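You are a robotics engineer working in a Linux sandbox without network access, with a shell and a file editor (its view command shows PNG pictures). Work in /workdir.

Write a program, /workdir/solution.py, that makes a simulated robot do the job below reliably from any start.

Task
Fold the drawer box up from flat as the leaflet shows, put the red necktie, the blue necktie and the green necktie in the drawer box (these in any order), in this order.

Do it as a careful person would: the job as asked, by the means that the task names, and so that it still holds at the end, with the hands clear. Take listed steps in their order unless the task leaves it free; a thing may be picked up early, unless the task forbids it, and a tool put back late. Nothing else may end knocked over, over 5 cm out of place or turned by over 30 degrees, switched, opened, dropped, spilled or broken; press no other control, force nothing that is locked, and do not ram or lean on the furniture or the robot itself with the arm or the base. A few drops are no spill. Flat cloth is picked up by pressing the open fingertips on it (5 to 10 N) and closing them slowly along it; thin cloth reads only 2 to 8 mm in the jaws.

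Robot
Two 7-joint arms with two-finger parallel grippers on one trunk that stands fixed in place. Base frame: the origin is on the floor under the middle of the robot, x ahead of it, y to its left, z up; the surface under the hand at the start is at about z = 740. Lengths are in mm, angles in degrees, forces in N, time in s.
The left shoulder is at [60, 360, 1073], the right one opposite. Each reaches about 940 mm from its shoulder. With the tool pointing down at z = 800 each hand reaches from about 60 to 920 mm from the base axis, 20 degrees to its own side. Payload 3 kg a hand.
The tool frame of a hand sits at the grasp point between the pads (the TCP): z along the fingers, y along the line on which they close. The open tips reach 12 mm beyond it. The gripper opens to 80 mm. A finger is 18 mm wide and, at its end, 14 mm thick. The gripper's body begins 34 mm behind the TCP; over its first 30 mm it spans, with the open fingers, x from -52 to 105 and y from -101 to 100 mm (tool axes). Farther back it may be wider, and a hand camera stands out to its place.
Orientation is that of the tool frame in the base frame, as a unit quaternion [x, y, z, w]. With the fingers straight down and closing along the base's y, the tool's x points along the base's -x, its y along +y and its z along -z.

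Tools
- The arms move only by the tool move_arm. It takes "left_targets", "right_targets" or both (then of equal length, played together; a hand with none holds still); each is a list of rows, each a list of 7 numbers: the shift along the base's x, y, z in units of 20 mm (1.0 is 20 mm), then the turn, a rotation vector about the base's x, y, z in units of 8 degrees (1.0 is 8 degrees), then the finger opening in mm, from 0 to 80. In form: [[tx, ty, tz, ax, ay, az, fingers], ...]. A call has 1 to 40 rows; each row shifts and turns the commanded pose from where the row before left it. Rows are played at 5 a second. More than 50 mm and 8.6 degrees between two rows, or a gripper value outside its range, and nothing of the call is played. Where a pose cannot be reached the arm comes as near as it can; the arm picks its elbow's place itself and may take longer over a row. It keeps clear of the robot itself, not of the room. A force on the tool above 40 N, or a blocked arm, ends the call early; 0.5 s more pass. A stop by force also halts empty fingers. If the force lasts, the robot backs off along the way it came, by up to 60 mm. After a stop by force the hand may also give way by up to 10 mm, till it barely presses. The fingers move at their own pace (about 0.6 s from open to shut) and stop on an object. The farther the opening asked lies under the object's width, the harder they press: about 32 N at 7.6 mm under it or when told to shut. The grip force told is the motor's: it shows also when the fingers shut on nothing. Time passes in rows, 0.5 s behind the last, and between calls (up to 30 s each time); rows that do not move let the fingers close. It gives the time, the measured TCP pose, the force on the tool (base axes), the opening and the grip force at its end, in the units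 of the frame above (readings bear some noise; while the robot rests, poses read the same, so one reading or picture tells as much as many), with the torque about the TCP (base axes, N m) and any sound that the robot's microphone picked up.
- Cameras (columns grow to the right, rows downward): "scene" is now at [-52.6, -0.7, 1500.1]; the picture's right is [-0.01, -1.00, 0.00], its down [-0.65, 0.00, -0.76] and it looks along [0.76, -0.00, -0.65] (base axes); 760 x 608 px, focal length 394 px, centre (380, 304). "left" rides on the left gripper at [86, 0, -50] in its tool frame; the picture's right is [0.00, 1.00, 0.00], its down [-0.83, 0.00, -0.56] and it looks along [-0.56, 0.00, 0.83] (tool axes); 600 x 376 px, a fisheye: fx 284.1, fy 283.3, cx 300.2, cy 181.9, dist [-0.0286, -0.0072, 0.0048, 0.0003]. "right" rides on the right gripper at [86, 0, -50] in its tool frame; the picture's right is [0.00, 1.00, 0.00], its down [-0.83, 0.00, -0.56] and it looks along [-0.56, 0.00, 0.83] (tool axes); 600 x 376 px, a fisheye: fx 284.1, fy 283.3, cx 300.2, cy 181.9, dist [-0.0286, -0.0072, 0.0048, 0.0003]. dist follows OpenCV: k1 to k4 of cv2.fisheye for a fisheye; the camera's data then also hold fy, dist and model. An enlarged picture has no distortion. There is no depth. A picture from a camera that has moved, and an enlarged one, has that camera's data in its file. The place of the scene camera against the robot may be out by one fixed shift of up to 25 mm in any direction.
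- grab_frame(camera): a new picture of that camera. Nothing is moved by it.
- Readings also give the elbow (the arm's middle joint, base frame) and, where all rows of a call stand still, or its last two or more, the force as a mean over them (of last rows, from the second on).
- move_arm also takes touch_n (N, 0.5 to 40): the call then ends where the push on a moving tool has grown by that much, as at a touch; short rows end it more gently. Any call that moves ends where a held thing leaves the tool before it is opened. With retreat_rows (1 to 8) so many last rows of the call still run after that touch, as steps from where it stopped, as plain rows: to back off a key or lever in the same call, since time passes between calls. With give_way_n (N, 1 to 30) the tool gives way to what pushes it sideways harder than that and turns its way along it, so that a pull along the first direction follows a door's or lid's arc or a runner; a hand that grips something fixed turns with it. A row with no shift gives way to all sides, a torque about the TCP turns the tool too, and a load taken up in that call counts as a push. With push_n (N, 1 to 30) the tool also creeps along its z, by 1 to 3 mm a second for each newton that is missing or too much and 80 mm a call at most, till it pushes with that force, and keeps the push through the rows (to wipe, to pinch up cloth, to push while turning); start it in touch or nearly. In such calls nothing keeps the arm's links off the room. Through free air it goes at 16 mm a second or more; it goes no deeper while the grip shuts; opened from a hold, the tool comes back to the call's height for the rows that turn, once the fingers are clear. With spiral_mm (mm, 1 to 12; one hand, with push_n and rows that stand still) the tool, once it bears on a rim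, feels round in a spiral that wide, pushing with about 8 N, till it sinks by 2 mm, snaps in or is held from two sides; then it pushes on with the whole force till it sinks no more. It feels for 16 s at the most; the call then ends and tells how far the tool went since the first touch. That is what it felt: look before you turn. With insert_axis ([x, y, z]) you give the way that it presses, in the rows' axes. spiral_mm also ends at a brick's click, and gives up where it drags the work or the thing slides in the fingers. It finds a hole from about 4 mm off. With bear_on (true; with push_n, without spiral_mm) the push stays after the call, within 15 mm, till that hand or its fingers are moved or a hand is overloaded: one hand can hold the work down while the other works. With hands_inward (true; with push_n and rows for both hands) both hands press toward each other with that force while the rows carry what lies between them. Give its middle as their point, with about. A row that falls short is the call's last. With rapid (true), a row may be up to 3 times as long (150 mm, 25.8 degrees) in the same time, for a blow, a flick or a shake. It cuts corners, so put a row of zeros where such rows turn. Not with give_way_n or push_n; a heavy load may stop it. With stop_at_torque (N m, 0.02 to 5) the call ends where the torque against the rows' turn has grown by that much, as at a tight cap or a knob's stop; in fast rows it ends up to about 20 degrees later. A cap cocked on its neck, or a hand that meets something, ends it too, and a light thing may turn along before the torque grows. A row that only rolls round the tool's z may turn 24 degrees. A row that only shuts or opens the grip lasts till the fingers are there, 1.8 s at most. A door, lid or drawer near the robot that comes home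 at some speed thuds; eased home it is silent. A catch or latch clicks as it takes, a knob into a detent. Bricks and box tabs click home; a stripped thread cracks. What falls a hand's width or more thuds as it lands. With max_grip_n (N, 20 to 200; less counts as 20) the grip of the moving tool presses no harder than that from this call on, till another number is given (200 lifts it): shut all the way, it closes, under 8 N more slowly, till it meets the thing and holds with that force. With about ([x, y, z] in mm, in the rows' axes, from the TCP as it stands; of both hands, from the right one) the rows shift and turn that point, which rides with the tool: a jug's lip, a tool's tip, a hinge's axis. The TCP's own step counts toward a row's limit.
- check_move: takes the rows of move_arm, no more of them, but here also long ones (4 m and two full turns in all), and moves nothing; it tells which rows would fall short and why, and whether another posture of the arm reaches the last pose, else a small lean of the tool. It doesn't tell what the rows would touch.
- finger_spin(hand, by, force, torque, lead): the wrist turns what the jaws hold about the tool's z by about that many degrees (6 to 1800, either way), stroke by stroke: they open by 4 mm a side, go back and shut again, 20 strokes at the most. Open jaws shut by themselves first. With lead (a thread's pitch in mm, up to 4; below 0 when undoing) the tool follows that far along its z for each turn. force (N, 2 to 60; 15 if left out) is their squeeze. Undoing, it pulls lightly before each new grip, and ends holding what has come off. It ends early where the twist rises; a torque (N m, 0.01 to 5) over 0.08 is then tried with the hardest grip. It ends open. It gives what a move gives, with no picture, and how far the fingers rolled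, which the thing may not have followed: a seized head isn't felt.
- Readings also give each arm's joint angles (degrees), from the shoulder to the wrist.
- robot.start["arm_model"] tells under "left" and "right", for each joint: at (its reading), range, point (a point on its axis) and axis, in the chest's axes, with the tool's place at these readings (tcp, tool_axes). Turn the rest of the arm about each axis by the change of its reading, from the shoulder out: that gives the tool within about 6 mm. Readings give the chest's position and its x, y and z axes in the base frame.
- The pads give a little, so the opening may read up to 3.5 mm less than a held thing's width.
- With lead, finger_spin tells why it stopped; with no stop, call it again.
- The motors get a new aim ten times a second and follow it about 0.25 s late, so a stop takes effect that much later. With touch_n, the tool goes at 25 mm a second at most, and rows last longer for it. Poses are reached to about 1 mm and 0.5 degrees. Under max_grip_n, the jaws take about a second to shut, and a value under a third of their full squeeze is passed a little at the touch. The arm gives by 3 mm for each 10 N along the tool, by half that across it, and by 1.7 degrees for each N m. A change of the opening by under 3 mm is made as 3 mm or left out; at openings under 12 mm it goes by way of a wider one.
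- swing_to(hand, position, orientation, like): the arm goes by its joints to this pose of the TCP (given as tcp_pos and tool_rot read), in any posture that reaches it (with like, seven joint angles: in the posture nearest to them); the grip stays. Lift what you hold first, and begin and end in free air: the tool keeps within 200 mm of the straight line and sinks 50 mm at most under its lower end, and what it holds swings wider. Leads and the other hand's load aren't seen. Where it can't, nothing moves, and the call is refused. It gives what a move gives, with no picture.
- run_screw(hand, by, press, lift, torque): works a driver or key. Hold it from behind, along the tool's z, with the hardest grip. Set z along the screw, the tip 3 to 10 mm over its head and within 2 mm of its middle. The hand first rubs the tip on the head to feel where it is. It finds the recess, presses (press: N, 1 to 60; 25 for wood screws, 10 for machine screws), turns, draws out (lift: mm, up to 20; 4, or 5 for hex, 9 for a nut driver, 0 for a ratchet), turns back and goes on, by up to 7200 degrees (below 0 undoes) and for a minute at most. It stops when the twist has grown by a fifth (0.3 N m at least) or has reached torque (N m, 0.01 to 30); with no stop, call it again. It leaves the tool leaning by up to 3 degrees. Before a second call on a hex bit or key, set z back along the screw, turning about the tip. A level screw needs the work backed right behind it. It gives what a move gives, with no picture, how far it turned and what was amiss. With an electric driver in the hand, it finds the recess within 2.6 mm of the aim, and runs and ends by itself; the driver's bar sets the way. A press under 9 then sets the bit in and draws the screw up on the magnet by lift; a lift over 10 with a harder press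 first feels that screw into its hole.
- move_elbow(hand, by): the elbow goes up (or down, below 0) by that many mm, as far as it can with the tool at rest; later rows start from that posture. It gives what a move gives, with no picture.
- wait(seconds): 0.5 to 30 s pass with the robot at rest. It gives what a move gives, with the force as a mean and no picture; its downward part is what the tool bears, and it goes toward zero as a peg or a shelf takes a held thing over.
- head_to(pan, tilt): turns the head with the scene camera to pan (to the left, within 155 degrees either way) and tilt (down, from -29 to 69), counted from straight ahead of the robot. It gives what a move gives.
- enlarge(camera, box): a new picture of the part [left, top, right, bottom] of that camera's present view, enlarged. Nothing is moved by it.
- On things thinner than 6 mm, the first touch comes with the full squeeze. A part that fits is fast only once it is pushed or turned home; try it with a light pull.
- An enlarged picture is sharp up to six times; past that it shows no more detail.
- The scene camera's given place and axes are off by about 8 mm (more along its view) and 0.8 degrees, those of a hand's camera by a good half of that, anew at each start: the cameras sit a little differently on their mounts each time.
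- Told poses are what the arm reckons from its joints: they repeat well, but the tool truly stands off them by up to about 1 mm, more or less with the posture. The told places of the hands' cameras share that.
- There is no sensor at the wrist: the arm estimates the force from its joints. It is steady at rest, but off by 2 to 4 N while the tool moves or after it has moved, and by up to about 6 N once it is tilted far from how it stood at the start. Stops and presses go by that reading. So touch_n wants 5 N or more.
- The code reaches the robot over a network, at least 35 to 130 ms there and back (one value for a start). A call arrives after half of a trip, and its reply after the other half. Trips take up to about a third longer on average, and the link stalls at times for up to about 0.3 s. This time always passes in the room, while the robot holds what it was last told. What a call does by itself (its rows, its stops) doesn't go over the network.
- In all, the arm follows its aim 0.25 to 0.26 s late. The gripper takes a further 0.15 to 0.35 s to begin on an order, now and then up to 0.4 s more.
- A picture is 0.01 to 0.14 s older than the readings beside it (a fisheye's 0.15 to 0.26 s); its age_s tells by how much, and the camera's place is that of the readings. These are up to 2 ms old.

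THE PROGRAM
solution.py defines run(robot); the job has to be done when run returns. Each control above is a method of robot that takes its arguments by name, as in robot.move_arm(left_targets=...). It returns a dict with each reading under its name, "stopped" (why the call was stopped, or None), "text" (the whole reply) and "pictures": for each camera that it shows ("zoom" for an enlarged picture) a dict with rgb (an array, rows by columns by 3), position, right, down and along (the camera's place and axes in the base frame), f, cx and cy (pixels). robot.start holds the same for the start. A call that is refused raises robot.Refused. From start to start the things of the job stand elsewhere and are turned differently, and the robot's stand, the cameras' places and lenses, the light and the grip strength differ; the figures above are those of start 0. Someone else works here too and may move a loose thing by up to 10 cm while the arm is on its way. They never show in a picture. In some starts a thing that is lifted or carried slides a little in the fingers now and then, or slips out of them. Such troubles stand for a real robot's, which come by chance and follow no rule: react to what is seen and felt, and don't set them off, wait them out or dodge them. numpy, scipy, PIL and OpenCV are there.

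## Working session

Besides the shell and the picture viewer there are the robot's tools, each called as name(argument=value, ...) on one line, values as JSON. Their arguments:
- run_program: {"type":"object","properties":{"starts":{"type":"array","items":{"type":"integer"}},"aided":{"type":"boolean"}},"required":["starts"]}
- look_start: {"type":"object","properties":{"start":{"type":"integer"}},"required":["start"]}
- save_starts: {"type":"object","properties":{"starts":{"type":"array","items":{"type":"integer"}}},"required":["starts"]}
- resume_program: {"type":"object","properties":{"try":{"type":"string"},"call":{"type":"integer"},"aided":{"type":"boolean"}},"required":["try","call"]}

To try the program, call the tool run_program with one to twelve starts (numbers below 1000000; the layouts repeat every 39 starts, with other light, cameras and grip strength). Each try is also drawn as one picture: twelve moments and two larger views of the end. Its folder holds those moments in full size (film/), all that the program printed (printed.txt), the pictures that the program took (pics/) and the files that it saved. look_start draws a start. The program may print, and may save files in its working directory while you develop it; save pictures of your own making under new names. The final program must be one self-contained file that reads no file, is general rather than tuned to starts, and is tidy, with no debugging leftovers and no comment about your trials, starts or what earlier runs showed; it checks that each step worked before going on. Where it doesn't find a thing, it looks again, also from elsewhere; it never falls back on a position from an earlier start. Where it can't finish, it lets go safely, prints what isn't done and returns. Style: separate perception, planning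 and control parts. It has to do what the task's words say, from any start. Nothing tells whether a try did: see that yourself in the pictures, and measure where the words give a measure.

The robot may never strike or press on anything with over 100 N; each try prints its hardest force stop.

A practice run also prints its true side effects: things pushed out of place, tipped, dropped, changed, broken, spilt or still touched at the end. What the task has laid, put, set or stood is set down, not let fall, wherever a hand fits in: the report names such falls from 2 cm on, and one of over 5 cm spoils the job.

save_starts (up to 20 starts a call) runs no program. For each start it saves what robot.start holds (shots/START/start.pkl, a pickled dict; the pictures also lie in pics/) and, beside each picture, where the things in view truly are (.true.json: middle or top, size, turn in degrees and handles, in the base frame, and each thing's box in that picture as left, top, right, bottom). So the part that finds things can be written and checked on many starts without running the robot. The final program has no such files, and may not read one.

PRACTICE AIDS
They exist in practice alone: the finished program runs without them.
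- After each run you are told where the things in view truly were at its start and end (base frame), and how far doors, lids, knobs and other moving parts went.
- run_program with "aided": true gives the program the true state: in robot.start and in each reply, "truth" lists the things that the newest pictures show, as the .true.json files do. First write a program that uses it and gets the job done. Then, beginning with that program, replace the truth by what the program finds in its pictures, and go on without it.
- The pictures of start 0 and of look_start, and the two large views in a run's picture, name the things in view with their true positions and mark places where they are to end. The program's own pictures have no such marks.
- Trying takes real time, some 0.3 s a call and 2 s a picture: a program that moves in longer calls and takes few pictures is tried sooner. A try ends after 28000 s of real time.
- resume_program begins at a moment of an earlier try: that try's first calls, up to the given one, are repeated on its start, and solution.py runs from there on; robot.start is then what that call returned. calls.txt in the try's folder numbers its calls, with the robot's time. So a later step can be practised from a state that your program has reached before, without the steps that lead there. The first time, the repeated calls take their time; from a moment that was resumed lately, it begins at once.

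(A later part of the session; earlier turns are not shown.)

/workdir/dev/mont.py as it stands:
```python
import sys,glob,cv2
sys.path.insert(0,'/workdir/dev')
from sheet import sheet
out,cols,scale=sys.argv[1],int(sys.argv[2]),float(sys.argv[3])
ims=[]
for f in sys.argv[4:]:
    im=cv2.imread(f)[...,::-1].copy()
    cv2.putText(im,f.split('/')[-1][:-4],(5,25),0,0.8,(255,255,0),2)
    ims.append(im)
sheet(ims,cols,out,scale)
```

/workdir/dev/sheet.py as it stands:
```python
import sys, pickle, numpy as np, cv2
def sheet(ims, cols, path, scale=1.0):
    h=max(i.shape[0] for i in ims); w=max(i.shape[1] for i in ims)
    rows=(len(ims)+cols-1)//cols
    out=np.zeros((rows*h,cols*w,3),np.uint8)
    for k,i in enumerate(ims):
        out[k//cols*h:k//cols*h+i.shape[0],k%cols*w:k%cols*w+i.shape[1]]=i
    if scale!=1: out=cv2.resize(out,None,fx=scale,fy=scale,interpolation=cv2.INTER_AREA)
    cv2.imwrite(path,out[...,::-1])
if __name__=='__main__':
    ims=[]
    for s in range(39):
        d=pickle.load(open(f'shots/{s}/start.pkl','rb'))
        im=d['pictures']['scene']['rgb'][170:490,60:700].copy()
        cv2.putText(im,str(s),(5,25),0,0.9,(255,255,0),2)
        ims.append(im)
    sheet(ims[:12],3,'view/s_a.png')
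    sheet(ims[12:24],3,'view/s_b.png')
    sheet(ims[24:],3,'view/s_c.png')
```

run_program(starts=[37,23,12,16,29,10], aided=true)

```text
start 37: the program ran to its end; ended at 823 s after 400 calls; force stops 3, the hardest at 46 N; side effects: none; picture: runs/049_start37/film.png
truly, at the start (base frame, mm): drawer box middle [597.0, 146.0, 741.0], turned -87.0 degrees; necktie middle [628.0, -219.0, 776.0], turned -173.0 degrees; drawer box inside top [601.0, 146.0, 743.0], turned -87.0 degrees; necktie middle [537.0, -230.0, 776.0], turned -103.0 degrees; necktie middle [446.0, -240.0, 776.0], turned -33.0 degrees; necktie board middle [537.0, -230.0, 744.0], turned 97.0 degrees; drawer box leaflet middle [876.0, 241.0, 873.0], turned -77.0 degrees; drawer box left back ear middle [691.0, 308.0, 741.0], turned to 0.0 degrees (shut 90.0, open 0.0); drawer box back wall middle [700.0, 151.0, 741.0], turned to 0.0 degrees (shut 90.0, open 0.0); drawer box left outer wall middle [589.0, 306.0, 741.0], turned to 0.0 degrees (shut 90.0, open 0.0); drawer box left wall top middle [587.0, 340.0, 741.0], turned to 0.0 degrees (shut 90.0, open 0.0); drawer box right inner wall middle [608.0, -83.0, 741.0], turned to 0.0 degrees (shut 90.0, open 0.0); drawer box right front ear middle [503.0, -16.0, 741.0], turned to 0.0 degrees (shut 90.0, open 0.0); drawer box left inner wall middle [586.0, 375.0, 741.0], turned to 0.0 degrees (shut 90.0, open 0.0); drawer box right wall top middle [606.0, -49.0, 741.0], turned to 0.0 degrees (shut 90.0, open 0.0); drawer box left front ear middle [487.0, 298.0, 741.0], turned to 0.0 degrees (shut 90.0, open 0.0)
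truly, at the end (base frame, mm): drawer box middle [514.0, 189.0, 741.0], turned 90.0 degrees; necktie middle [514.0, 238.0, 770.0], turned -173.0 degrees; drawer box inside top [510.0, 189.0, 743.0], turned 90.0 degrees; necktie middle [513.0, 113.0, 770.0], turned -102.0 degrees; necktie middle [513.0, 179.0, 770.0], turned -33.0 degrees; necktie board middle [537.0, -230.0, 744.0], turned 97.0 degrees; drawer box right wall top middle [513.0, 314.0, 805.0], turned to 90.4 degrees (shut 90.0, open 0.0); drawer box right back ear middle [474.0, 314.0, 772.0], turned to 89.6 degrees (shut 90.0, open 0.0); drawer box right outer wall middle [513.0, 318.0, 773.0], turned to 89.6 degrees (shut 90.0, open 0.0); drawer box right inner wall middle [513.0, 311.0, 773.0], turned to 89.0 degrees (shut 90.0, open 0.0)
truly, parts that move: drawer box left back ear turns from 90 (shut) to 0 (open) degrees: 0 at the start, -0.2 to 144.8 on the way, 89.6 at the end; drawer box back wall turns from 90 (shut) to 0 (open) degrees: 0 at the start, 0 to 128 on the way, 89.8 at the end; drawer box left outer wall turns from 90 (shut) to 0 (open) degrees: 0 at the start, -0.3 to 91 on the way, 89.6 at the end; drawer box left wall top turns from 90 (shut) to 0 (open) degrees: 0 at the start, -0.2 to 98.2 on the way, 90.4 at the end; drawer box right inner wall turns from 90 (shut) to 0 (open) degrees: 0 at the start, 0 to 109.8 on the way, 89 at the end; drawer box right front ear turns from 90 (shut) to 0 (open) degrees: 0 at the start, -0.1 to 144.5 on the way, 89.6 at the end; drawer box left inner wall turns from 90 (shut) to 0 (open) degrees: 0 at the start, 0 to 109.8 on the way, 89 at the end; drawer box right wall top turns from 90 (shut) to 0 (open) degrees: 0 at the start, -0.2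 to 99.1 on the way, 90.4 at the end
fold a long wall up: stopped in row 17 (left hand): the force on the tool passed its limit at 40 N (the readings are from after the stop); the commanded pose is now the measured one
lock an end wall: stopped in row 26 (left hand): the force on the tool passed its limit at 45 N (the readings are from after the stop); the commanded pose is now the measured one
put the blue necktie in the box: stopped in row 6 (right hand): the force on the tool passed its limit at 46 N (the readings are from after the stop); the commanded pose is now the measured one
END 399 820.2 514,189,741 y-180 t0 bw90? fw90? lbe90? lfe90? liw89? low90? lwt90? rbe90 rfe90? riw89 row90 rwt90 [[514.0, 238.0, 770.0], [513.0, 113.0, 770.0], [513.0, 179.0, 770.0]]

start 23: the program ran to its end; ended at 804 s after 356 calls; force stops 0; side effects: none; picture: runs/049_start23/film.png
truly, at the start (base frame, mm): drawer box middle [543.0, 139.0, 741.0], turned -122.0 degrees; necktie middle [553.0, -148.0, 776.0], turned -108.0 degrees; drawer box inside top [546.0, 137.0, 743.0], turned -122.0 degrees; necktie middle [525.0, -235.0, 776.0], turned -38.0 degrees; necktie middle [496.0, -322.0, 776.0], turned 32.0 degrees; drawer box front wall middle [456.0, 194.0, 741.0], turned to 0.0 degrees (shut 90.0, open 0.0); drawer box left outer wall middle [629.0, 274.0, 741.0], turned to 0.0 degrees (shut 90.0, open 0.0); drawer box left front ear middle [541.0, 326.0, 741.0], turned to 0.0 degrees (shut 90.0, open 0.0); drawer box left wall top middle [647.0, 303.0, 741.0], turned to 0.0 degrees (shut 90.0, open 0.0); drawer box back wall middle [630.0, 84.0, 741.0], turned to 0.0 degrees (shut 90.0, open 0.0); necktie board middle [525.0, -235.0,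 744.0], turned 162.0 degrees; drawer box left inner wall middle [666.0, 332.0, 741.0], turned to 0.0 degrees (shut 90.0, open 0.0); drawer box left back ear middle [713.0, 217.0, 741.0], turned to 0.0 degrees (shut 90.0, open 0.0); drawer box leaflet middle [856.0, 241.0, 873.0], turned -84.0 degrees; drawer box right outer wall middle [457.0, 4.0, 741.0], turned to 0.0 degrees (shut 90.0, open 0.0); drawer box right front ear middle [373.0, 61.0, 741.0], turned to 0.0 degrees (shut 90.0, open 0.0)
truly, at the end (base frame, mm): drawer box middle [513.0, 189.0, 741.0], turned 90.0 degrees; necktie middle [514.0, 243.0, 770.0], turned -108.0 degrees; drawer box inside top [509.0, 189.0, 743.0], turned 90.0 degrees; necktie middle [513.0, 180.0, 770.0], turned -38.0 degrees; necktie middle [512.0, 115.0, 770.0], turned 32.0 degrees; necktie board middle [525.0, -235.0, 744.0], turned 162.0 degrees; drawer box right wall top middle [513.0, 314.0, 805.0], turned to 90.4 degrees (shut 90.0, open 0.0); drawer box right back ear middle [474.0, 314.0, 772.0], turned to 89.6 degrees (shut 90.0, open 0.0); drawer box right outer wall middle [513.0, 318.0, 773.0], turned to 89.6 degrees (shut 90.0, open 0.0); drawer box right inner wall middle [513.0, 311.0, 773.0], turned to 89.0 degrees (shut 90.0, open 0.0)
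truly, parts that move: drawer box front wall turns from 90 (shut) to 0 (open) degrees: 0 at the start, 0 to 119.4 on the way, 89.4 at the end; drawer box left outer wall turns from 90 (shut) to 0 (open) degrees: 0 at the start, -0.7 to 90.9 on the way, 89.6 at the end; drawer box left front ear turns from 90 (shut) to 0 (open) degrees: 0 at the start, -0.1 to 145.2 on the way, 89.6 at the end; drawer box left wall top turns from 90 (shut) to 0 (open) degrees: 0 at the start, -0.2 to 93.4 on the way, 90.3 at the end; drawer box back wall turns from 90 (shut) to 0 (open) degrees: 0 at the start, 0 to 135.8 on the way, 90.1 at the end; drawer box left inner wall turns from 90 (shut) to 0 (open) degrees: 0 at the start, 0 to 110.2 on the way, 89.1 at the end; drawer box left back ear turns from 90 (shut) to 0 (open) degrees: 0 at the start, -2.7 to 144.6 on the way, 89.6 at the end; drawer box right outer wall turns from 90 (shut) to 0 (open) degrees: 0 at the start, 0 to 90.4 on the way, 89.6 at the end
END 355 800.7 513,189,741 y-180 t0 bw90? fw89? lbe90? lfe90? liw89? low90? lwt90? rbe90 rfe90? riw89 row90 rwt90 [[514.0, 243.0, 770.0], [513.0, 180.0, 770.0], [512.0, 115.0, 770.0]]

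start 12: the program ran to its end; ended at 766 s after 359 calls; force stops 0; side effects: none; picture: runs/049_start12/film.png
truly, at the start (base frame, mm): drawer box middle [726.0, 313.0, 741.0], turned -71.0 degrees; necktie middle [780.0, -190.0, 776.0], turned 130.0 degrees; drawer box inside top [729.0, 314.0, 743.0], turned -71.0 degrees; necktie middle [721.0, -120.0, 776.0], turned -160.0 degrees; necktie middle [663.0, -49.0, 776.0], turned -90.0 degrees; necktie board middle [721.0, -120.0, 744.0], turned 40.0 degrees; drawer box front wall middle [628.0, 279.0, 741.0], turned to 0.0 degrees (shut 90.0, open 0.0); drawer box left front ear middle [578.0, 428.0, 741.0], turned to 0.0 degrees (shut 90.0, open 0.0); drawer box right front ear middle [681.0, 131.0, 741.0], turned to 0.0 degrees (shut 90.0, open 0.0); drawer box left outer wall middle [673.0, 464.0, 741.0], turned to 0.0 degrees (shut 90.0, open 0.0); drawer box left wall top middle [662.0, 497.0, 741.0], turned to 0.0 degrees (shut 90.0, open 0.0); drawer box right inner wall middle [801.0, 96.0, 741.0], turned to 0.0 degrees (shut 90.0, open 0.0); drawer box left inner wall middle [651.0, 529.0, 741.0], turned to 0.0 degrees (shut 90.0, open 0.0); drawer box right wall top middle [789.0, 128.0, 741.0], turned to 0.0 degrees (shut 90.0, open 0.0); drawer box right outer wall middle [778.0, 161.0, 741.0], turned to 0.0 degrees (shut 90.0, open 0.0); small yellow t-shirt middle [956.0, -173.0, 751.0], its own corners (two of the hem, then the upper outer ends) [[928.0, -65.0, 754.0], [1004.0, -65.0, 748.0], [1023.0, -143.0, 749.0], [891.0, -145.0, 751.0]], the middle of its top edge [951.0, -63.0, 750.0], 27% lying open
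truly, at the end (base frame, mm): drawer box middle [593.0, 190.0, 741.0], turned 90.0 degrees; necktie middle [593.0, 112.0, 770.0], turned 143.0 degrees; drawer box inside top [589.0, 190.0, 743.0], turned 90.0 degrees; necktie middle [592.0, 178.0, 770.0], turned -160.0 degrees; necktie middle [592.0, 245.0, 770.0], turned -63.0 degrees
truly, parts that move: drawer box front wall turns from 90 (shut) to 0 (open) degrees: 0 at the start, 0 to 128.6 on the way, 89.6 at the end; drawer box left front ear turns from 90 (shut) to 0 (open) degrees: 0 at the start, 0 to 145.1 on the way, 89.6 at the end; drawer box right front ear turns from 90 (shut) to 0 (open) degrees: 0 at the start, -0.4 to 144.6 on the way, 89.6 at the end; drawer box left outer wall turns from 90 (shut) to 0 (open) degrees: 0 at the start, -0.3 to 91.1 on the way, 89.6 at the end; drawer box left wall top turns from 90 (shut) to 0 (open) degrees: 0 at the start, -0.2 to 98.3 on the way, 90.2 at the end; drawer box right inner wall turns from 90 (shut) to 0 (open) degrees: 0 at the start, 0 to 108.8 on the way, 88.8 at the end; drawer box left inner wall turns from 90 (shut) to 0 (open) degrees: 0 at the start, 0 to 106.8 on the way, 89.2 at the end; drawer box right wall top turns from 90 (shut) to 0 (open) degrees: 0 at the start, -0.2 to 98.5 on the way, 90.6 at the end
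put the red necktie in the box: the right hand lost its hold
END 358 763.2 593,190,741 y-180 t0 bw90? fw90? lbe90? lfe90? liw89? low90? lwt90? rbe90? rfe90? riw89? row90? rwt91? [[593.0, 112.0, 770.0], [592.0, 178.0, 770.0], [592.0, 245.0, 770.0]]

start 16: the program ran to its end; ended at 124 s after 73 calls; force stops 0; side effects: none; picture: runs/049_start16/film.png
truly, at the start (base frame, mm): drawer box middle [559.0, 384.0, 741.0], turned -92.0 degrees; necktie middle [582.0, -170.0, 776.0], turned 119.0 degrees; drawer box inside top [563.0, 383.0, 743.0], turned -92.0 degrees; necktie middle [538.0, -90.0, 776.0], turned -171.0 degrees; necktie middle [493.0, -9.0, 776.0], turned -101.0 degrees; necktie board middle [538.0, -90.0, 744.0], turned 29.0 degrees; drawer box front wall middle [456.0, 387.0, 741.0], turned to 0.0 degrees (shut 90.0, open 0.0); drawer box right front ear middle [452.0, 230.0, 741.0], turned to 0.0 degrees (shut 90.0, open 0.0); drawer box right inner wall middle [551.0, 155.0, 741.0], turned to 0.0 degrees (shut 90.0, open 0.0); drawer box left front ear middle [463.0, 544.0, 741.0], turned to 0.0 degrees (shut 90.0, open 0.0); drawer box right outer wall middle [554.0, 224.0, 741.0], turned to 0.0 degrees (shut 90.0, open 0.0); drawer box right wall top middle [553.0, 189.0, 741.0], turned to 0.0 degrees (shut 90.0, open 0.0); drawer box left outer wall middle [565.0, 543.0, 741.0], turned to 0.0 degrees (shut 90.0, open 0.0); drawer box back wall middle [662.0, 380.0, 741.0], turned to 0.0 degrees (shut 90.0, open 0.0); drawer box left wall top middle [566.0, 578.0, 741.0], turned to 0.0 degrees (shut 90.0, open 0.0); drawer box right back ear middle [656.0, 223.0, 741.0], turned to 0.0 degrees (shut 90.0, open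 0.0)
truly, at the end (base frame, mm): drawer box middle [456.0, 351.0, 742.0], turned -90.0 degrees; necktie middle [582.0, -170.0, 776.0], turned 119.0 degrees; drawer box inside top [460.0, 351.0, 743.0], turned -90.0 degrees; necktie middle [538.0, -90.0, 776.0], turned -171.0 degrees; necktie middle [493.0, -9.0, 776.0], turned -101.0 degrees; drawer box left inner wall middle [456.0, 581.0, 742.0], turned to 0.0 degrees (shut 90.0, open 0.0); drawer box left front ear middle [354.0, 509.0, 742.0], turned to 0.0 degrees (shut 90.0, open 0.0); drawer box left wall top middle [456.0, 546.0, 742.0], turned to 0.0 degrees (shut 90.0, open 0.0); drawer box left outer wall middle [456.0, 511.0, 742.0], turned to 0.0 degrees (shut 90.0, open 0.0); drawer box left back ear middle [558.0, 509.0, 742.0], turned to 0.0 degrees (shut 90.0, open 0.0); drawer box front wall middle [353.0, 351.0, 742.0], turned to 0.0 degrees (shut 90.0, open 0.0); drawer box back wall middle [559.0, 351.0, 742.0], turned to -0.0 degrees (shut 90.0, open 0.0)
truly, parts that move: drawer box front wall turns from 90 (shut) to 0 (open) degrees: 0 at the start, 0 to 0 on the way, 0 at the end; drawer box right front ear turns from 90 (shut) to 0 (open) degrees: 0 at the start, 0 to 0 on the way, 0 at the end; drawer box right inner wall turns from 90 (shut) to 0 (open) degrees: 0 at the start, 0 to 0 on the way, 0 at the end; drawer box left front ear turns from 90 (shut) to 0 (open) degrees: 0 at the start, 0 to 0 on the way, 0 at the end; drawer box right outer wall turns from 90 (shut) to 0 (open) degrees: 0 at the start, 0 to 0 on the way, 0 at the end; drawer box right wall top turns from 90 (shut) to 0 (open) degrees: 0 at the start, 0 to 0 on the way, 0 at the end; drawer box left outer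 wall turns from 90 (shut) to 0 (open) degrees: 0 at the start, 0 to 0 on the way, 0 at the end; drawer box back wall turns from 90 (shut) to 0 (open) degrees: 0 at the start, 0 to 0 on the way, -0 at the end
fold a long wall up: the box was moved
fold a long wall up: the box was moved
fold a long wall up: the box was moved
fold a long wall up: the box was moved
Stopped: could not fold a long wall up. Not done: fold the long walls up, fold the four ears in, lock both end walls, put the neckties in the box
END 72 120.8 456,351,742 y0 t0  [[582.0, -170.0, 776.0], [538.0, -90.0, 776.0], [493.0, -9.0, 776.0]]

start 29: the program ran to its end; ended at 734 s after 352 calls; force stops 0; side effects: necktie was let fall 3 cm into its place; picture: runs/049_start29/film.png
truly, at the start (base frame, mm): drawer box middle [644.0, 349.0, 741.0], turned 55.0 degrees; necktie middle [597.0, -159.0, 776.0], turned 46.0 degrees; drawer box inside top [640.0, 351.0, 743.0], turned 55.0 degrees; necktie middle [661.0, -92.0, 776.0], turned 116.0 degrees; necktie middle [724.0, -26.0, 776.0], turned -174.0 degrees; drawer box left back ear middle [470.0, 279.0, 741.0], turned to 0.0 degrees (shut 90.0, open 0.0); drawer box back wall middle [559.0, 408.0, 741.0], turned to 0.0 degrees (shut 90.0, open 0.0); drawer box left outer wall middle [551.0, 218.0, 741.0], turned to 0.0 degrees (shut 90.0, open 0.0); drawer box left wall top middle [531.0, 190.0, 741.0], turned to 0.0 degrees (shut 90.0, open 0.0); drawer box left inner wall middle [512.0, 162.0, 741.0], turned to 0.0 degrees (shut 90.0, open 0.0); drawer box left front ear middle [636.0, 162.0, 741.0], turned to 0.0 degrees (shut 90.0, open 0.0); drawer box right back ear middle [651.0, 536.0, 741.0], turned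 to 0.0 degrees (shut 90.0, open 0.0); drawer box front wall middle [728.0, 290.0, 741.0], turned to 0.0 degrees (shut 90.0, open 0.0); drawer box right outer wall middle [736.0, 480.0, 741.0], turned to 0.0 degrees (shut 90.0, open 0.0); necktie board middle [661.0, -92.0, 744.0], turned -44.0 degrees; small folded red t-shirt middle [620.0, 408.0, 611.0], turned -89.0 degrees
truly, at the end (base frame, mm): drawer box middle [544.0, 290.0, 741.0], turned -90.0 degrees; necktie middle [541.0, 270.0, 770.0], turned 81.0 degrees; drawer box inside top [548.0, 290.0, 743.0], turned -90.0 degrees; necktie middle [543.0, 214.0, 770.0], turned 117.0 degrees; necktie middle [543.0, 334.0, 770.0], turned -144.0 degrees; drawer box left front ear middle [505.0, 415.0, 772.0], turned to 89.6 degrees (shut 90.0, open 0.0); drawer box left wall top middle [544.0, 415.0, 804.0], turned to 90.6 degrees (shut 90.0, open 0.0); drawer box left outer wall middle [544.0, 418.0, 773.0], turned to 89.6 degrees (shut 90.0, open 0.0); drawer box left inner wall middle [544.0, 411.0, 773.0], turned to 88.8 degrees (shut 90.0, open 0.0); drawer box left back ear middle [583.0, 415.0, 772.0], turned to 89.6 degrees (shut 90.0, open 0.0); drawer box front wall middle [472.0, 290.0, 773.0], turned to 90.0 degrees (shut 90.0, open 0.0)
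truly, parts that move: drawer box left back ear turns from 90 (shut) to 0 (open) degrees: 0 at the start, 0 to 145.2 on the way, 89.6 at the end; drawer box back wall turns from 90 (shut) to 0 (open) degrees: 0 at the start, 0 to 127.2 on the way, 89.4 at the end; drawer box left outer wall turns from 90 (shut) to 0 (open) degrees: 0 at the start, -0.2 to 90.4 on the way, 89.6 at the end; drawer box left wall top turns from 90 (shut) to 0 (open) degrees: 0 at the start, -0.2 to 99.2 on the way, 90.6 at the end; drawer box left inner wall turns from 90 (shut) to 0 (open) degrees: 0 at the start, 0 to 111 on the way, 88.8 at the end; drawer box left front ear turns from 90 (shut) to 0 (open) degrees: 0 at the start, -0.6 to 144.7 on the way, 89.6 at the end; drawer box right back ear turns from 90 (shut) to 0 (open) degrees: 0 at the start, -0.2 to 144.4 on the way, 89.6 at the end; drawer box front wall turns from 90 (shut) to 0 (open) degrees: 0 at the start, 0 to 129.3 on the way, 90 at the end
put the green necktie in the box: the right hand fell short
END 351 731.2 544,290,741 y0 t0 bw89? fw90 lbe90 lfe90 liw89 low90 lwt91 rbe90? rfe90? riw89? row90? rwt90? [[541.0, 270.0, 770.0], [543.0, 214.0, 770.0], [543.0, 334.0, 770.0]]

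start 10: the program ran to its end; ended at 701 s after 334 calls; force stops 0; side effects: none; picture: runs/049_start10/film.png
truly, at the start (base frame, mm): drawer box middle [542.0, 216.0, 741.0], turned -85.0 degrees; necktie middle [548.0, -321.0, 776.0], turned 73.0 degrees; drawer box inside top [546.0, 217.0, 743.0], turned -85.0 degrees; necktie middle [575.0, -233.0, 776.0], turned 143.0 degrees; necktie middle [602.0, -145.0, 776.0], turned -147.0 degrees; necktie board middle [575.0, -233.0, 744.0], turned -17.0 degrees; drawer box front wall middle [439.0, 208.0, 741.0], turned to 0.0 degrees (shut 90.0, open 0.0); drawer box back wall middle [645.0, 225.0, 741.0], turned to 0.0 degrees (shut 90.0, open 0.0); drawer box left outer wall middle [529.0, 376.0, 741.0], turned to 0.0 degrees (shut 90.0, open 0.0); small yellow t-shirt middle [806.0, -323.0, 751.0], its own corners (two of the hem, then the upper outer ends) [[778.0, -215.0, 754.0], [854.0, -215.0, 748.0], [873.0, -293.0, 749.0], [741.0, -295.0, 751.0]], the middle of its top edge [801.0, -213.0, 750.0], 27% lying open; drawer box left front ear middle [428.0, 365.0, 741.0], turned to 0.0 degrees (shut 90.0, open 0.0); drawer box left wall top middle [526.0, 411.0, 741.0], turned to 0.0 degrees (shut 90.0, open 0.0); drawer box left back ear middle [631.0, 381.0, 741.0], turned to 0.0 degrees (shut 90.0, open 0.0); drawer box right outer wall middle [555.0, 57.0, 741.0], turned to 0.0 degrees (shut 90.0, open 0.0); drawer box right front ear middle [454.0, 51.0, 741.0], turned to 0.0 degrees (shut 90.0, open 0.0); drawer box left inner wall middle [523.0, 445.0, 741.0], turned to 0.0 degrees (shut 90.0, open 0.0)
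truly, at the end (base frame, mm): drawer box middle [515.0, 191.0, 741.0], turned 90.0 degrees; necktie middle [514.0, 113.0, 770.0], turned 73.0 degrees; drawer box inside top [511.0, 191.0, 743.0], turned 90.0 degrees; necktie middle [515.0, 179.0, 770.0], turned 143.0 degrees; necktie middle [515.0, 243.0, 770.0], turned -147.0 degrees; necktie board middle [575.0, -233.0, 744.0], turned -17.0 degrees; drawer box right wall top middle [515.0, 316.0, 805.0], turned to 90.4 degrees (shut 90.0, open 0.0); drawer box right back ear middle [476.0, 316.0, 772.0], turned to 89.6 degrees (shut 90.0, open 0.0); drawer box right outer wall middle [515.0, 319.0, 773.0], turned to 89.6 degrees (shut 90.0, open 0.0); drawer box right inner wall middle [515.0, 312.0, 773.0], turned to 88.9 degrees (shut 90.0, open 0.0)
truly, parts that move: drawer box front wall turns from 90 (shut) to 0 (open) degrees: 0 at the start, 0 to 129.7 on the way, 89.7 at the end; drawer box back wall turns from 90 (shut) to 0 (open) degrees: 0 at the start, 0 to 127.9 on the way, 90.1 at the end; drawer box left outer wall turns from 90 (shut) to 0 (open) degrees: 0 at the start, 0 to 91.8 on the way, 89.6 at the end; drawer box left front ear turns from 90 (shut) to 0 (open) degrees: 0 at the start, -0.1 to 145 on the way, 89.6 at the end; drawer box left wall top turns from 90 (shut) to 0 (open) degrees: 0 at the start, -0.2 to 99.3 on the way, 90.3 at the end; drawer box left back ear turns from 90 (shut) to 0 (open) degrees: 0 at the start, 0 to 144.7 on the way, 89.6 at the end; drawer box right outer wall turns from 90 (shut) to 0 (open) degrees: 0 at the start, -0.1 to 90.4 on the way, 89.6 at the end; drawer box right front ear turns from 90 (shut) to 0 (open) degrees: 0 at the start, 0 to 144.9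 on the way, 89.6 at the end
END 333 697.9 515,191,741 y-180 t0 bw90? fw90? lbe90? lfe90? liw89? low90? lwt90? rbe90 rfe90? riw89 row90 rwt90 [[514.0, 113.0, 770.0], [515.0, 179.0, 770.0], [515.0, 243.0, 770.0]]
```

```bash
cd /workdir; for s in 37 23 12 16 29 10; do echo "== $s"; grep NEWTEAL runs/049_start$s/log.txt | cut -d' ' -f2 | tr '\n' ' '; echo; grep "PLAN\|REFUSED\|check_move\|fall short\|in reach" runs/049_start$s/log.txt | cut -c1-200 | tr '\n' ';'; echo; done; echo; grep -B7 -A3 "passed its limit" runs/049_start37/log.txt | cut -c1-230
```

```text
== 37
0 0 0 0 0 0 0 0 0 0 0 0 0 0 0 0 0 0 
PLAN edge_spot 454 144 room 298;PLAN edge_spot 454 144 room 298;#46 [76] reaches:781<<genexpr>:980<fold_near_wall:980 every row is in reach | 455,143,741 y0 t0   ;PLAN edge_spot 454 144 room 298;PLAN turning_spot 453 140 room 297;#75 [146] reaches:781<<genexpr>:980<fold_near_wall:980 every row is in reach | 454,144,741 y-180 t0 fw76  ;#107 [204] reaches:781<<genexpr>:980<fold_near_wall:980 every row is in reach | 454,144,741 y-180 t0 bw21 fw76  ;PLAN work_spot 498 200 room 281;PLAN turning_spot 493 200 room 286;PLAN turning_spot 493 200 room 286;PLAN loading_spot 514 190 room 110;
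== 23
0 0 0 0 0 0 0 0 0 0 0 0 0 0 0 0 
PLAN edge_spot 454 204 room 298;#36 [64] reaches:781<<genexpr>:980<fold_near_wall:980 every row is in reach | 465,200,741 y-6 t0   ;PLAN edge_spot 454 198 room 298;PLAN turning_spot 453 200 room 297;#65 [138] reaches:781<<genexpr>:980<fold_near_wall:980 every row is in reach | 453,198,741 y179 t0 fw70  ;#94 [206] reaches:781<<genexpr>:980<fold_near_wall:980 every row is in reach | 465,198,741 y-179 t0 bw69 fw69  ;PLAN work_spot 498 200 room 266;PLAN turning_spot 473 200 room 291;PLAN turning_spot 473 200 room 291;PLAN loading_spot 514 190 room 106;
== 12
0 0 0 0 0 0 0 0 0 0 0 0 0 0 0 
PLAN edge_spot 604 312 room 295;PLAN edge_spot 604 312 room 295;#46 [77] reaches:781<<genexpr>:980<fold_near_wall:980 every row is in reach | 604,307,741 y0 t0   ;PLAN edge_spot 604 312 room 295;PLAN turning_spot 603 310 room 293;#75 [148] reaches:781<<genexpr>:980<fold_near_wall:980 every row is in reach | 604,313,741 y-180 t0 fw76  ;PLAN work_spot 598 310 room 294;PLAN turning_spot 593 310 room 295;PLAN turning_spot 593 310 room 295;PLAN loading_spot 594 190 room 177;
== 16
0 0 1277 1247 1256 1257 
PLAN edge_spot 456 342 room 270;PLAN edge_spot 456 342 room 270;
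== 29
0 0 0 0 0 0 0 0 0 0 0 0 0 0 0 0 
PLAN edge_spot 554 348 room 297;PLAN edge_spot 554 354 room 298;PLAN edge_spot 554 360 room 298;#56 [89] reaches:781<<genexpr>:980<fold_near_wall:980 every row is in reach | 572,360,741 y175 t0   ;PLAN edge_spot 554 360 room 298;PLAN turning_spot 553 360 room 299;#85 [160] reaches:781<<genexpr>:980<fold_near_wall:980 every row is in reach | 553,361,741 y0 t0 bw75  ;PLAN work_spot 548 270 room 240;PLAN turning_spot 543 330 room 289;PLAN turning_spot 543 330 room 289;PLAN loading_spot 544 290 room 162;
== 10
0 0 0 0 0 0 0 0 0 0 0 0 0 0 
PLAN edge_spot 456 216 room 288;#36 [56] reaches:781<<genexpr>:980<fold_near_wall:980 every row is in reach | 457,216,741 y0 t0   ;PLAN edge_spot 456 216 room 288;PLAN turning_spot 455 220 room 289;#65 [125] reaches:781<<genexpr>:980<fold_near_wall:980 every row is in reach | 456,215,741 y-180 t0 fw76  ;PLAN work_spot 500 200 room 248;PLAN turning_spot 455 200 room 286;PLAN turning_spot 455 200 room 286;PLAN loading_spot 516 190 room 108;

#71 [141] descend:862<reach:912 l [465.9 214.9 830.3] F[-2.6 -0.2  0.8] g79.9 q3=0 oF2 | 454,144,742 y-180 t0 fw76  
#72 [143] descend:863<reach:912 l [465.1 214.4 758.8] F[-1.3  0.4  0.6] g79.9 q3=1 oF3 | 454,144,742 y-180 t0 fw76  
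#73 [144] press:830<fold_near_wall:979 l [465.3 214.4 756.2] F[-1.9  1.3  6.2] g79.9 q3=1 oF3 | 454,144,741 y-180 t0 fw76  
#74 [146] press:831<fold_near_wall:979 l [465.3 214.4 756. ] F[-7.1  3.  20.4] g79.9 q3=1 oF3 | 454,144,741 y-180 t0 fw76  
#75 [146] reaches:781<<genexpr>:980<fold_near_wall:980 every row is in reach | 454,144,741 y-180 t0 fw76  
#76 [148] fold_near_wall:982 r [295.6  48.6 799.7] F[-0.5 -1.3  0.6] g20.0 q3=8 oF20 | 454,144,741 y-180 t0 fw76  
#77 [150] fold_near_wall:983 r [315.6  48.7 725.2] F[-1.8 -1.3 -2.1] g20.0 q3=6 oF21 | 454,144,741 y-180 t0 fw76  
#78 [154] fold_near_wall:986 r [338.3  47.6 784.8] F[-1.5 -2.3 -0.8] g19.6 q3=6 oF6 | 465,142,745 y-176 t3 bw35 fw76 stopped in row 17 (left hand): the force on the tool passed its limit at 40 N (the reading 
#79 [155] let_go:871<let_go:895 | 465,143,745 y-176 t3 bw35 fw76  
#80 [157] jaws:822<let_go:873<let_go:895 l [468.3 213.2 759.1] F[-0.5 -0.5  6.4] g79.9 q3=1 oF2 | 465,143,745 y-176 t3 bw35 fw76  
#81 [158] shift:819<let_go:874<let_go:895 l [472.  214.5 800.7] F[-1.8  1.2 -1.4] g79.9 q3=1 oF4 | 470,145,749 y-175 t6 bw23 fw76  
--
NEWTEAL 0
#284 [620] descend:862<reach:912 r [426.  108.3 830.3] F[ 0.4 -0.5 -0.3] g40.0 q3=2 oF2 | 498,198,741 y-180 t0 bw90 fw90 lbe90 lfe90 liw89 low90 lwt90 rbe87 rfe87 row49  
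#285 [622] descend:863<reach:912 r [425.9 108.  795.5] F[-0.6  0.2  0.3] g40.0 q3=2 oF2 | 498,198,741 y-180 t0 bw90 fw90 lbe90 lfe90 liw89 low90 lwt90 rbe87 rfe87 row49  
#286 [624] jaws:822<grip:825<hold_near_wall:1078 r [425.9 108.  795.5] F[-0.6 -1.7  0.5] g3.0 q3=2 oF2 | 498,198,742 y-180 t0 bw90 fw90 lbe90 lfe90 liw89 low90 lwt90 rbe87 rfe87 row49  
#287 [626] swing:846<roll_left_end:1128 l [498.4 505.2 896.9] F[-2.5  2.4 -3.6] g9.6 q3=2 oF2 | 498,198,742 y-180 t0 bw90 fw90 lbe90 lfe90 liw89 low90 lwt90 rbe87 rfe87? row49  
#288 [627] roll_left_end:1129 l [498.5 455.4 799.5] F[-3.2  2.  -1.4] g60.3 q3=5 oF4 | 498,198,742 y-180 t0 bw90 fw90? lbe90 lfe90 liw89 low90 lwt90 rbe87 rfe87 row49  
#289 [634] roll_left_end:1131 l [498.1 317.1 819.8] F[-0.9  7.6  0.1] g59.9 q3=14 oF5 | 499,196,741 y179 t0 bw90 fw90? lbe90 lfe90 liw89 low90 lwt90 rbe90 rfe90 riw13 row90 rwt43  
#290 [639] roll_left_end:1132 l [499.8 316.4 799.4] F[-1.3 -0.4  1.2] g22.2 q3=-9 oF1 | 498,198,742 y-180 t0 bw90 fw90? lbe90 lfe90 liw89 low90 lwt90 rbe90 rfe90 riw44 row90 rwt99 stopped in row 26 (left hand): the force on the to
#291 [640] let_go:871<let_go:895 | 499,198,742 y-180 t0 bw90 fw90? lbe90 lfe90 liw89 low90 lwt90 rbe90 rfe90 riw44 row90 rwt99  
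#292 [642] jaws:822<let_go:873<let_go:895 l [499.9 317.1 798.9] F[-0.8 -0.7  1.3] g36.3 q3=-9 oF2 | 499,198,742 y-180 t0 bw90 fw90? lbe90 lfe90 liw89 low90 lwt90 rbe90 rfe90 riw35 row88 rwt97  
#293 [643] shift:819<let_go:874<let_go:895 l [499.  316.7 843.2] F[-1.8 -0.4 -0.9] g36.3 q3=-12 oF4 | 498,198,742 y-180 t0 bw90 fw90? lbe90 lfe90 liw89 low90 lwt90 rbe88 rfe88 riw25 row63 rwt66  
--
TIE red scene [514.  240.  771.5] err [1.  2.  1.5]
TIE blue scene [ 542.  -232.   771.5] err [ 5.  -2.  -4.5]
TIE green scene [ 450.  -244.   771.5] err [ 4.  -4.  -4.5]
#362 [764] swing:846<view_from:904 r [ 541.9 -231.6  874.4] F[ 1.7 -3.9  1.9] g62.2 q3=1 oF4 | 514,189,741 y-180 t0 bw90? fw90 lbe90 lfe90 liw89 low90 lwt90 rbe90 rfe90? riw89? row90 rwt90  
#363 [765] jaws:822<view_from:905 r [ 541.8 -231.7  874.5] F[ 1.9 -3.7  1.6] g79.9 q3=1 oF4 | 514,189,741 y-180 t0 bw90? fw90 lbe90 lfe90 liw89 low90 lwt90 rbe90 rfe90? riw89? row90 rwt90  
#364 [765] grab:429<view_from:906 | 514,189,741 y-180 t0 bw90? fw90 lbe90 lfe90 liw89 low90 lwt90 rbe90 rfe90? riw89? row90 rwt90  
TIE blue hand [ 536.  -224.   771.5] err [-1.   6.  -4.5]
#365 [767] move_tie:1201 r [ 542.6 -222.4  811.7] F[-1.2 -2.1 -0.5] g79.5 q3=-0 oF3 | 514,189,741 y-180 t0 bw90? fw90 lbe90 lfe90 liw89 low90 lwt90 rbe90 rfe90? riw89? row90? rwt90 stopped in row 6 (right hand): the force on the t
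#366 [768] let_go:871<let_go:895 | 514,189,741 y-180 t0 bw90? fw90 lbe90 lfe90 liw89 low90 lwt90 rbe90 rfe90? riw89? row90? rwt90  
#367 [769] let_go:871<let_go:895 | 514,189,741 y-180 t0 bw90? fw90 lbe90 lfe90 liw89 low90 lwt90 rbe90 rfe90? riw89? row90? rwt90  
#368 [771] jaws:822<let_go:873<let_go:895 r [ 542.3 -222.5  812.2] F[ 0.9 -2.4  1.3] g79.9 q3=0 oF2 | 514,189,741 y-180 t0 bw90? fw90 lbe90 lfe90 liw89 low90 lwt90 rbe90 rfe90? riw89? row90? rwt90  
```

```bash
cd /workdir && grep "move_tie\|TIE\|let_go" runs/049_start29/log.txt | sed 's/|.*rwt9[0-9]?*//' | cut -c1-250 | head -50; echo; grep "move_tie\|TIE\|let_go" runs/049_start12/log.txt | sed 's/|.*rwt9[0-9]?*//' | cut -c1-250 | tail -34
```

```text
TIE red scene [ 608.  -162.   771.5] err [11.  -3.  -4.5]
TIE blue scene [668.  -94.  771.5] err [ 7.  -2.  -4.5]
TIE green scene [732.  -26.  771.5] err [ 8.   0.  -4.5]
TIE green hand [728.  -20.  771.5] err [ 4.   6.  -4.5]
#314 [664] move_tie:1201 r [728.  -20.  789.8] F[ 1.3  1.  -0.6] g79.9 q3=-0 oF1   
#315 [666] jaws:822<grip:825<move_tie:1202 r [728.  -20.  790.1] F[ 1.9  0.1 -1.2] g50.9 q3=-0 oF1   
#316 [670] move_tie:1204 r [543.9 343.9 865.6] F[ 1.8 -0.3 -0.4] g50.9 q3=5 oF1   row 17 (row 17: the arm is stretched; short by 5.0 mm and 0.0 degrees)
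#317 [672] move_tie:1205 r [542.3 341.5 828.9] F[ 0.7 -0.1  0.8] g50.9 q3=4 oF1   row 4 (row 4: the arm is stretched; short by 13.0 mm and 0.0 degrees)
#318 [673] let_go:871<let_go:895   
#319 [674] let_go:871<let_go:895   
#320 [676] jaws:822<let_go:873<let_go:895 r [542.4 341.5 829.3] F[ 0.8 -0.3  1. ] g64.9 q3=4 oF1   
#321 [677] shift:819<let_go:874<let_go:895 r [536.7 333.1 872.2] F[ 1.3  1.3 -0.7] g64.9 q3=1 oF1   
#322 [678] rise:840<let_go:875<let_go:895 r [536.8 333.2 875.6] F[ 1.   1.  -0.1] g64.9 q3=1 oF1   
TIE red scene [ 608.  -162.   771.5] err [11.  -3.  -4.5]
TIE blue scene [666.  -92.  771.5] err [ 5.   0.  -4.5]
TIE green scene [542.  334.  771.5] err [-1.   0.   1.5]
TIE blue hand [660.  -88.  771.5] err [-1.   4.  -4.5]
#329 [689] move_tie:1201 r [660.3 -88.2 790.5] F[ 0.1 -1.2  0.4] g79.9 q3=2 oF2   
#330 [691] jaws:822<grip:825<move_tie:1202 r [660.1 -88.4 790.2] F[ 1.  -0.2  0. ] g50.4 q3=2 oF2   
#331 [694] move_tie:1204 r [544.3 217.2 866.2] F[ 1.7 -0.4 -0.5] g50.4 q3=6 oF1   
#332 [696] move_tie:1205 r [543.1 217.6 804.3] F[ 0.5  0.3 -0.4] g50.4 q3=6 oF1   
#333 [699] move_tie:1206 r [543.1 217.4 784.2] F[ 0.7 -0.9  0.8] g50.4 q3=6 oF1  stopped in row 13 (right hand): the force on the tool changed by as much as was asked; the 
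#334 [701] jaws:822<move_tie:1207 r [543.1 217.4 784.2] F[ 0.8 -0.7  0.5] g62.4 q3=6 oF1   
#335 [702] rise:840<move_tie:1208 r [543.3 217.9 875.2] F[ 0.   0.  -1.2] g62.4 q3=6 oF1   
TIE red scene [ 608.  -162.   771.5] err [11.  -3.  -4.5]
TIE blue scene [544.  214.  771.5] err [1.  1.  1.5]
TIE green scene [542.  334.  771.5] err [-1.   0.   1.5]
TIE red hand [ 602.  -154.   771.5] err [ 5.   5.  -4.5]
#342 [713] move_tie:1201 r [ 602.  -153.9  790.3] F[1.3 0.3 0.3] g80.0 q3=0 oF0   
#343 [716] jaws:822<grip:825<move_tie:1202 r [ 601.9 -154.1  789.9] F[1.  1.3 0.4] g50.4 q3=0 oF0   
#344 [720] move_tie:1204 r [543.1 274.9 866.9] F[-0.1  0.6  0.5] g50.4 q3=10 oF1   
#345 [721] move_tie:1205 r [543.5 275.  805. ] F[ 0.3 -0.8  1.1] g50.4 q3=10 oF0   
#346 [725] move_tie:1206 r [544.1 275.6 783.8] F[1.5 0.8 0.5] g50.4 q3=10 oF0  stopped in row 13 (right hand): the force on the tool changed by as much as was asked; the 
#347 [727] jaws:822<move_tie:1207 r [543.2 275.1 783.7] F[ 1.8 -0.3  1.4] g62.4 q3=10 oF0   
#348 [728] rise:840<move_tie:1208 r [543.7 274.7 873.9] F[ 1.3  0.3 -0.6] g62.4 q3=10 oF1   
TIE red scene [544.  270.  771.5] err [3.  0.  1.5]
TIE blue scene [546.  216.  771.5] err [3.  2.  1.5]
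TIE green scene [542.  334.  771.5] err [-1.   0.   1.5]

TIE blue scene [ 726.  -120.   771.5] err [ 5.   0.  -4.5]
TIE green scene [590.  244.  771.5] err [-2.  -1.   1.5]
TIE blue hand [ 718.  -114.   771.5] err [-3.   6.  -4.5]
#321 [700] move_tie:1201 r [ 717.9 -113.7  789.5] F[-0.1 -0.5 -1.5] g79.9 q3=2 oF2   
#322 [703] jaws:822<grip:825<move_tie:1202 r [ 717.9 -113.9  789.3] F[-1.  -0.6 -0.4] g50.8 q3=2 oF2   
#323 [706] move_tie:1204 r [593.  183.1 865.9] F[-0.6  1.1 -1.7] g50.8 q3=5 oF2   
#324 [708] move_tie:1205 r [592.9 183.3 805.2] F[-0.1 -1.  -1.1] g50.8 q3=5 oF2   
#325 [711] move_tie:1206 r [592.6 183.6 783.3] F[0.3 1.  0.1] g50.8 q3=5 oF2  stopped in row 13 (right hand): the force on the tool changed by as much as was asked; the 
#326 [713] jaws:822<move_tie:1207 r [592.6 183.6 783.4] F[ 0.4  1.  -0.4] g62.6 q3=5 oF2   
#327 [714] rise:840<move_tie:1208 r [592.4 183.3 875.1] F[ 0.   0.7 -0.7] g62.6 q3=6 oF2   
TIE red scene [ 790.  -192.   771.5] err [10.  -2.  -4.5]
TIE blue scene [592.  178.  771.5] err [0.  0.  1.5]
TIE green scene [590.  244.  771.5] err [-2.  -1.   1.5]
TIE red hand [ 778.  -182.   771.5] err [-2.   8.  -4.5]
TIE red hand [ 778.  -184.   771.5] err [-2.   6.  -4.5]
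#337 [727] move_tie:1201 r [ 778.2 -183.6  790.5] F[-0.3  0.9  0.2] g79.6 q3=2 oF2   
#338 [729] jaws:822<grip:825<move_tie:1202 r [ 777.9 -183.7  790.1] F[-0.7  0.9 -1.3] g50.4 q3=2 oF3   
#339 [731] move_tie:1204 r [714.7 -80.9 865.9] F[ 0.1  1.2 -1. ] g4.3 q3=3 oF3  stopped in row 8 (right hand): the held thing left the tool; the commanded pose is now the 
#340 [732] let_go:871<let_go:895   
#341 [734] let_go:871<let_go:895   
TIE red scene [ 756.  -132.   771.5] err [ 8.   0.  -4.5]
TIE blue scene [594.  180.  771.5] err [2.  2.  1.5]
TIE green scene [590.  244.  771.5] err [-2.  -1.   1.5]
TIE red hand [ 746.  -126.   771.5] err [-2.   6.  -4.5]
#349 [746] move_tie:1201 r [ 746.5 -125.4  778.6] F[-0.4  1.4 -0.8] g79.6 q3=1 oF2   
#350 [749] jaws:822<grip:825<move_tie:1202 r [ 746.6 -125.4  778.2] F[-0.7  0.7 -1.3] g50.4 q3=1 oF2   
#351 [752] move_tie:1204 r [593.1 117.8 853.9] F[-0.4  0.6 -2.4] g50.4 q3=4 oF3   
#352 [754] move_tie:1205 r [592.4 118.4 793.1] F[-1.6  0.2 -0.7] g50.4 q3=4 oF2   
#353 [757] move_tie:1206 r [592.9 118.6 772. ] F[-0.6  0.8 -1. ] g50.4 q3=4 oF2  stopped in row 13 (right hand): the force on the tool changed by as much as was asked; the 
#354 [759] jaws:822<move_tie:1207 r [593.  118.6 772. ] F[-0.6  0.8 -1.1] g62.3 q3=4 oF2   
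#355 [760] rise:840<move_tie:1208 r [591.8 118.2 874.6] F[-2.3  0.  -2.4] g62.3 q3=5 oF3   
TIE red scene [598.  114.  771.5] err [5.  2.  1.5]
TIE blue scene [592.  178.  771.5] err [0.  0.  1.5]
TIE green scene [590.  244.  771.5] err [-2.  -1.   1.5]
```

```bash
cd /workdir && ls runs/049_start29/*.png; ls runs/049_start37/pics | grep "36[0-9]"; python dev/mont.py view/a.png 3 1 runs/049_start29/map*.png runs/049_start12/map*.png runs/049_start16/map*.png $(ls runs/049_start37/pics/364*right.png) 
```

```text
runs/049_start29/film.png
runs/049_start29/map18.png
runs/049_start29/map290.pngls: cannot access 'runs/049_start37/pics/364*right.png': No such file or directory
```

View /workdir/view/a.png

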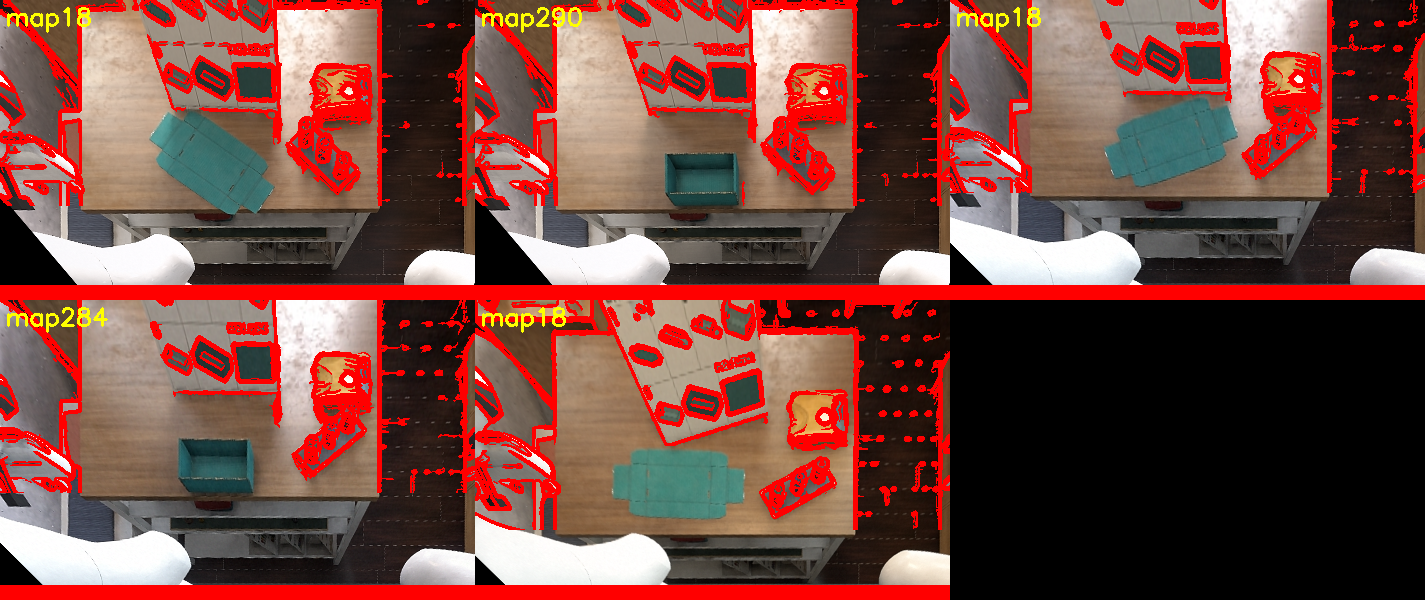

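```bash
cd /workdir && ls runs/049_start37/pics | grep "right.png" | tail -12; python - <<'E'
import glob,cv2,numpy as np
f=sorted(glob.glob('runs/049_start37/pics/*right.png'))[-5:]
ims=[cv2.imread(x) for x in f]
ims.append(np.zeros_like(ims[0]))
cv2.imwrite('view/a.png',np.vstack([np.hstack(ims[:3]),np.hstack(ims[3:6])]))
E
```

```text
000_right.png
389_right.png
392_right.png
399_right.png
413_right.png
425_right.png
439_right.png
```

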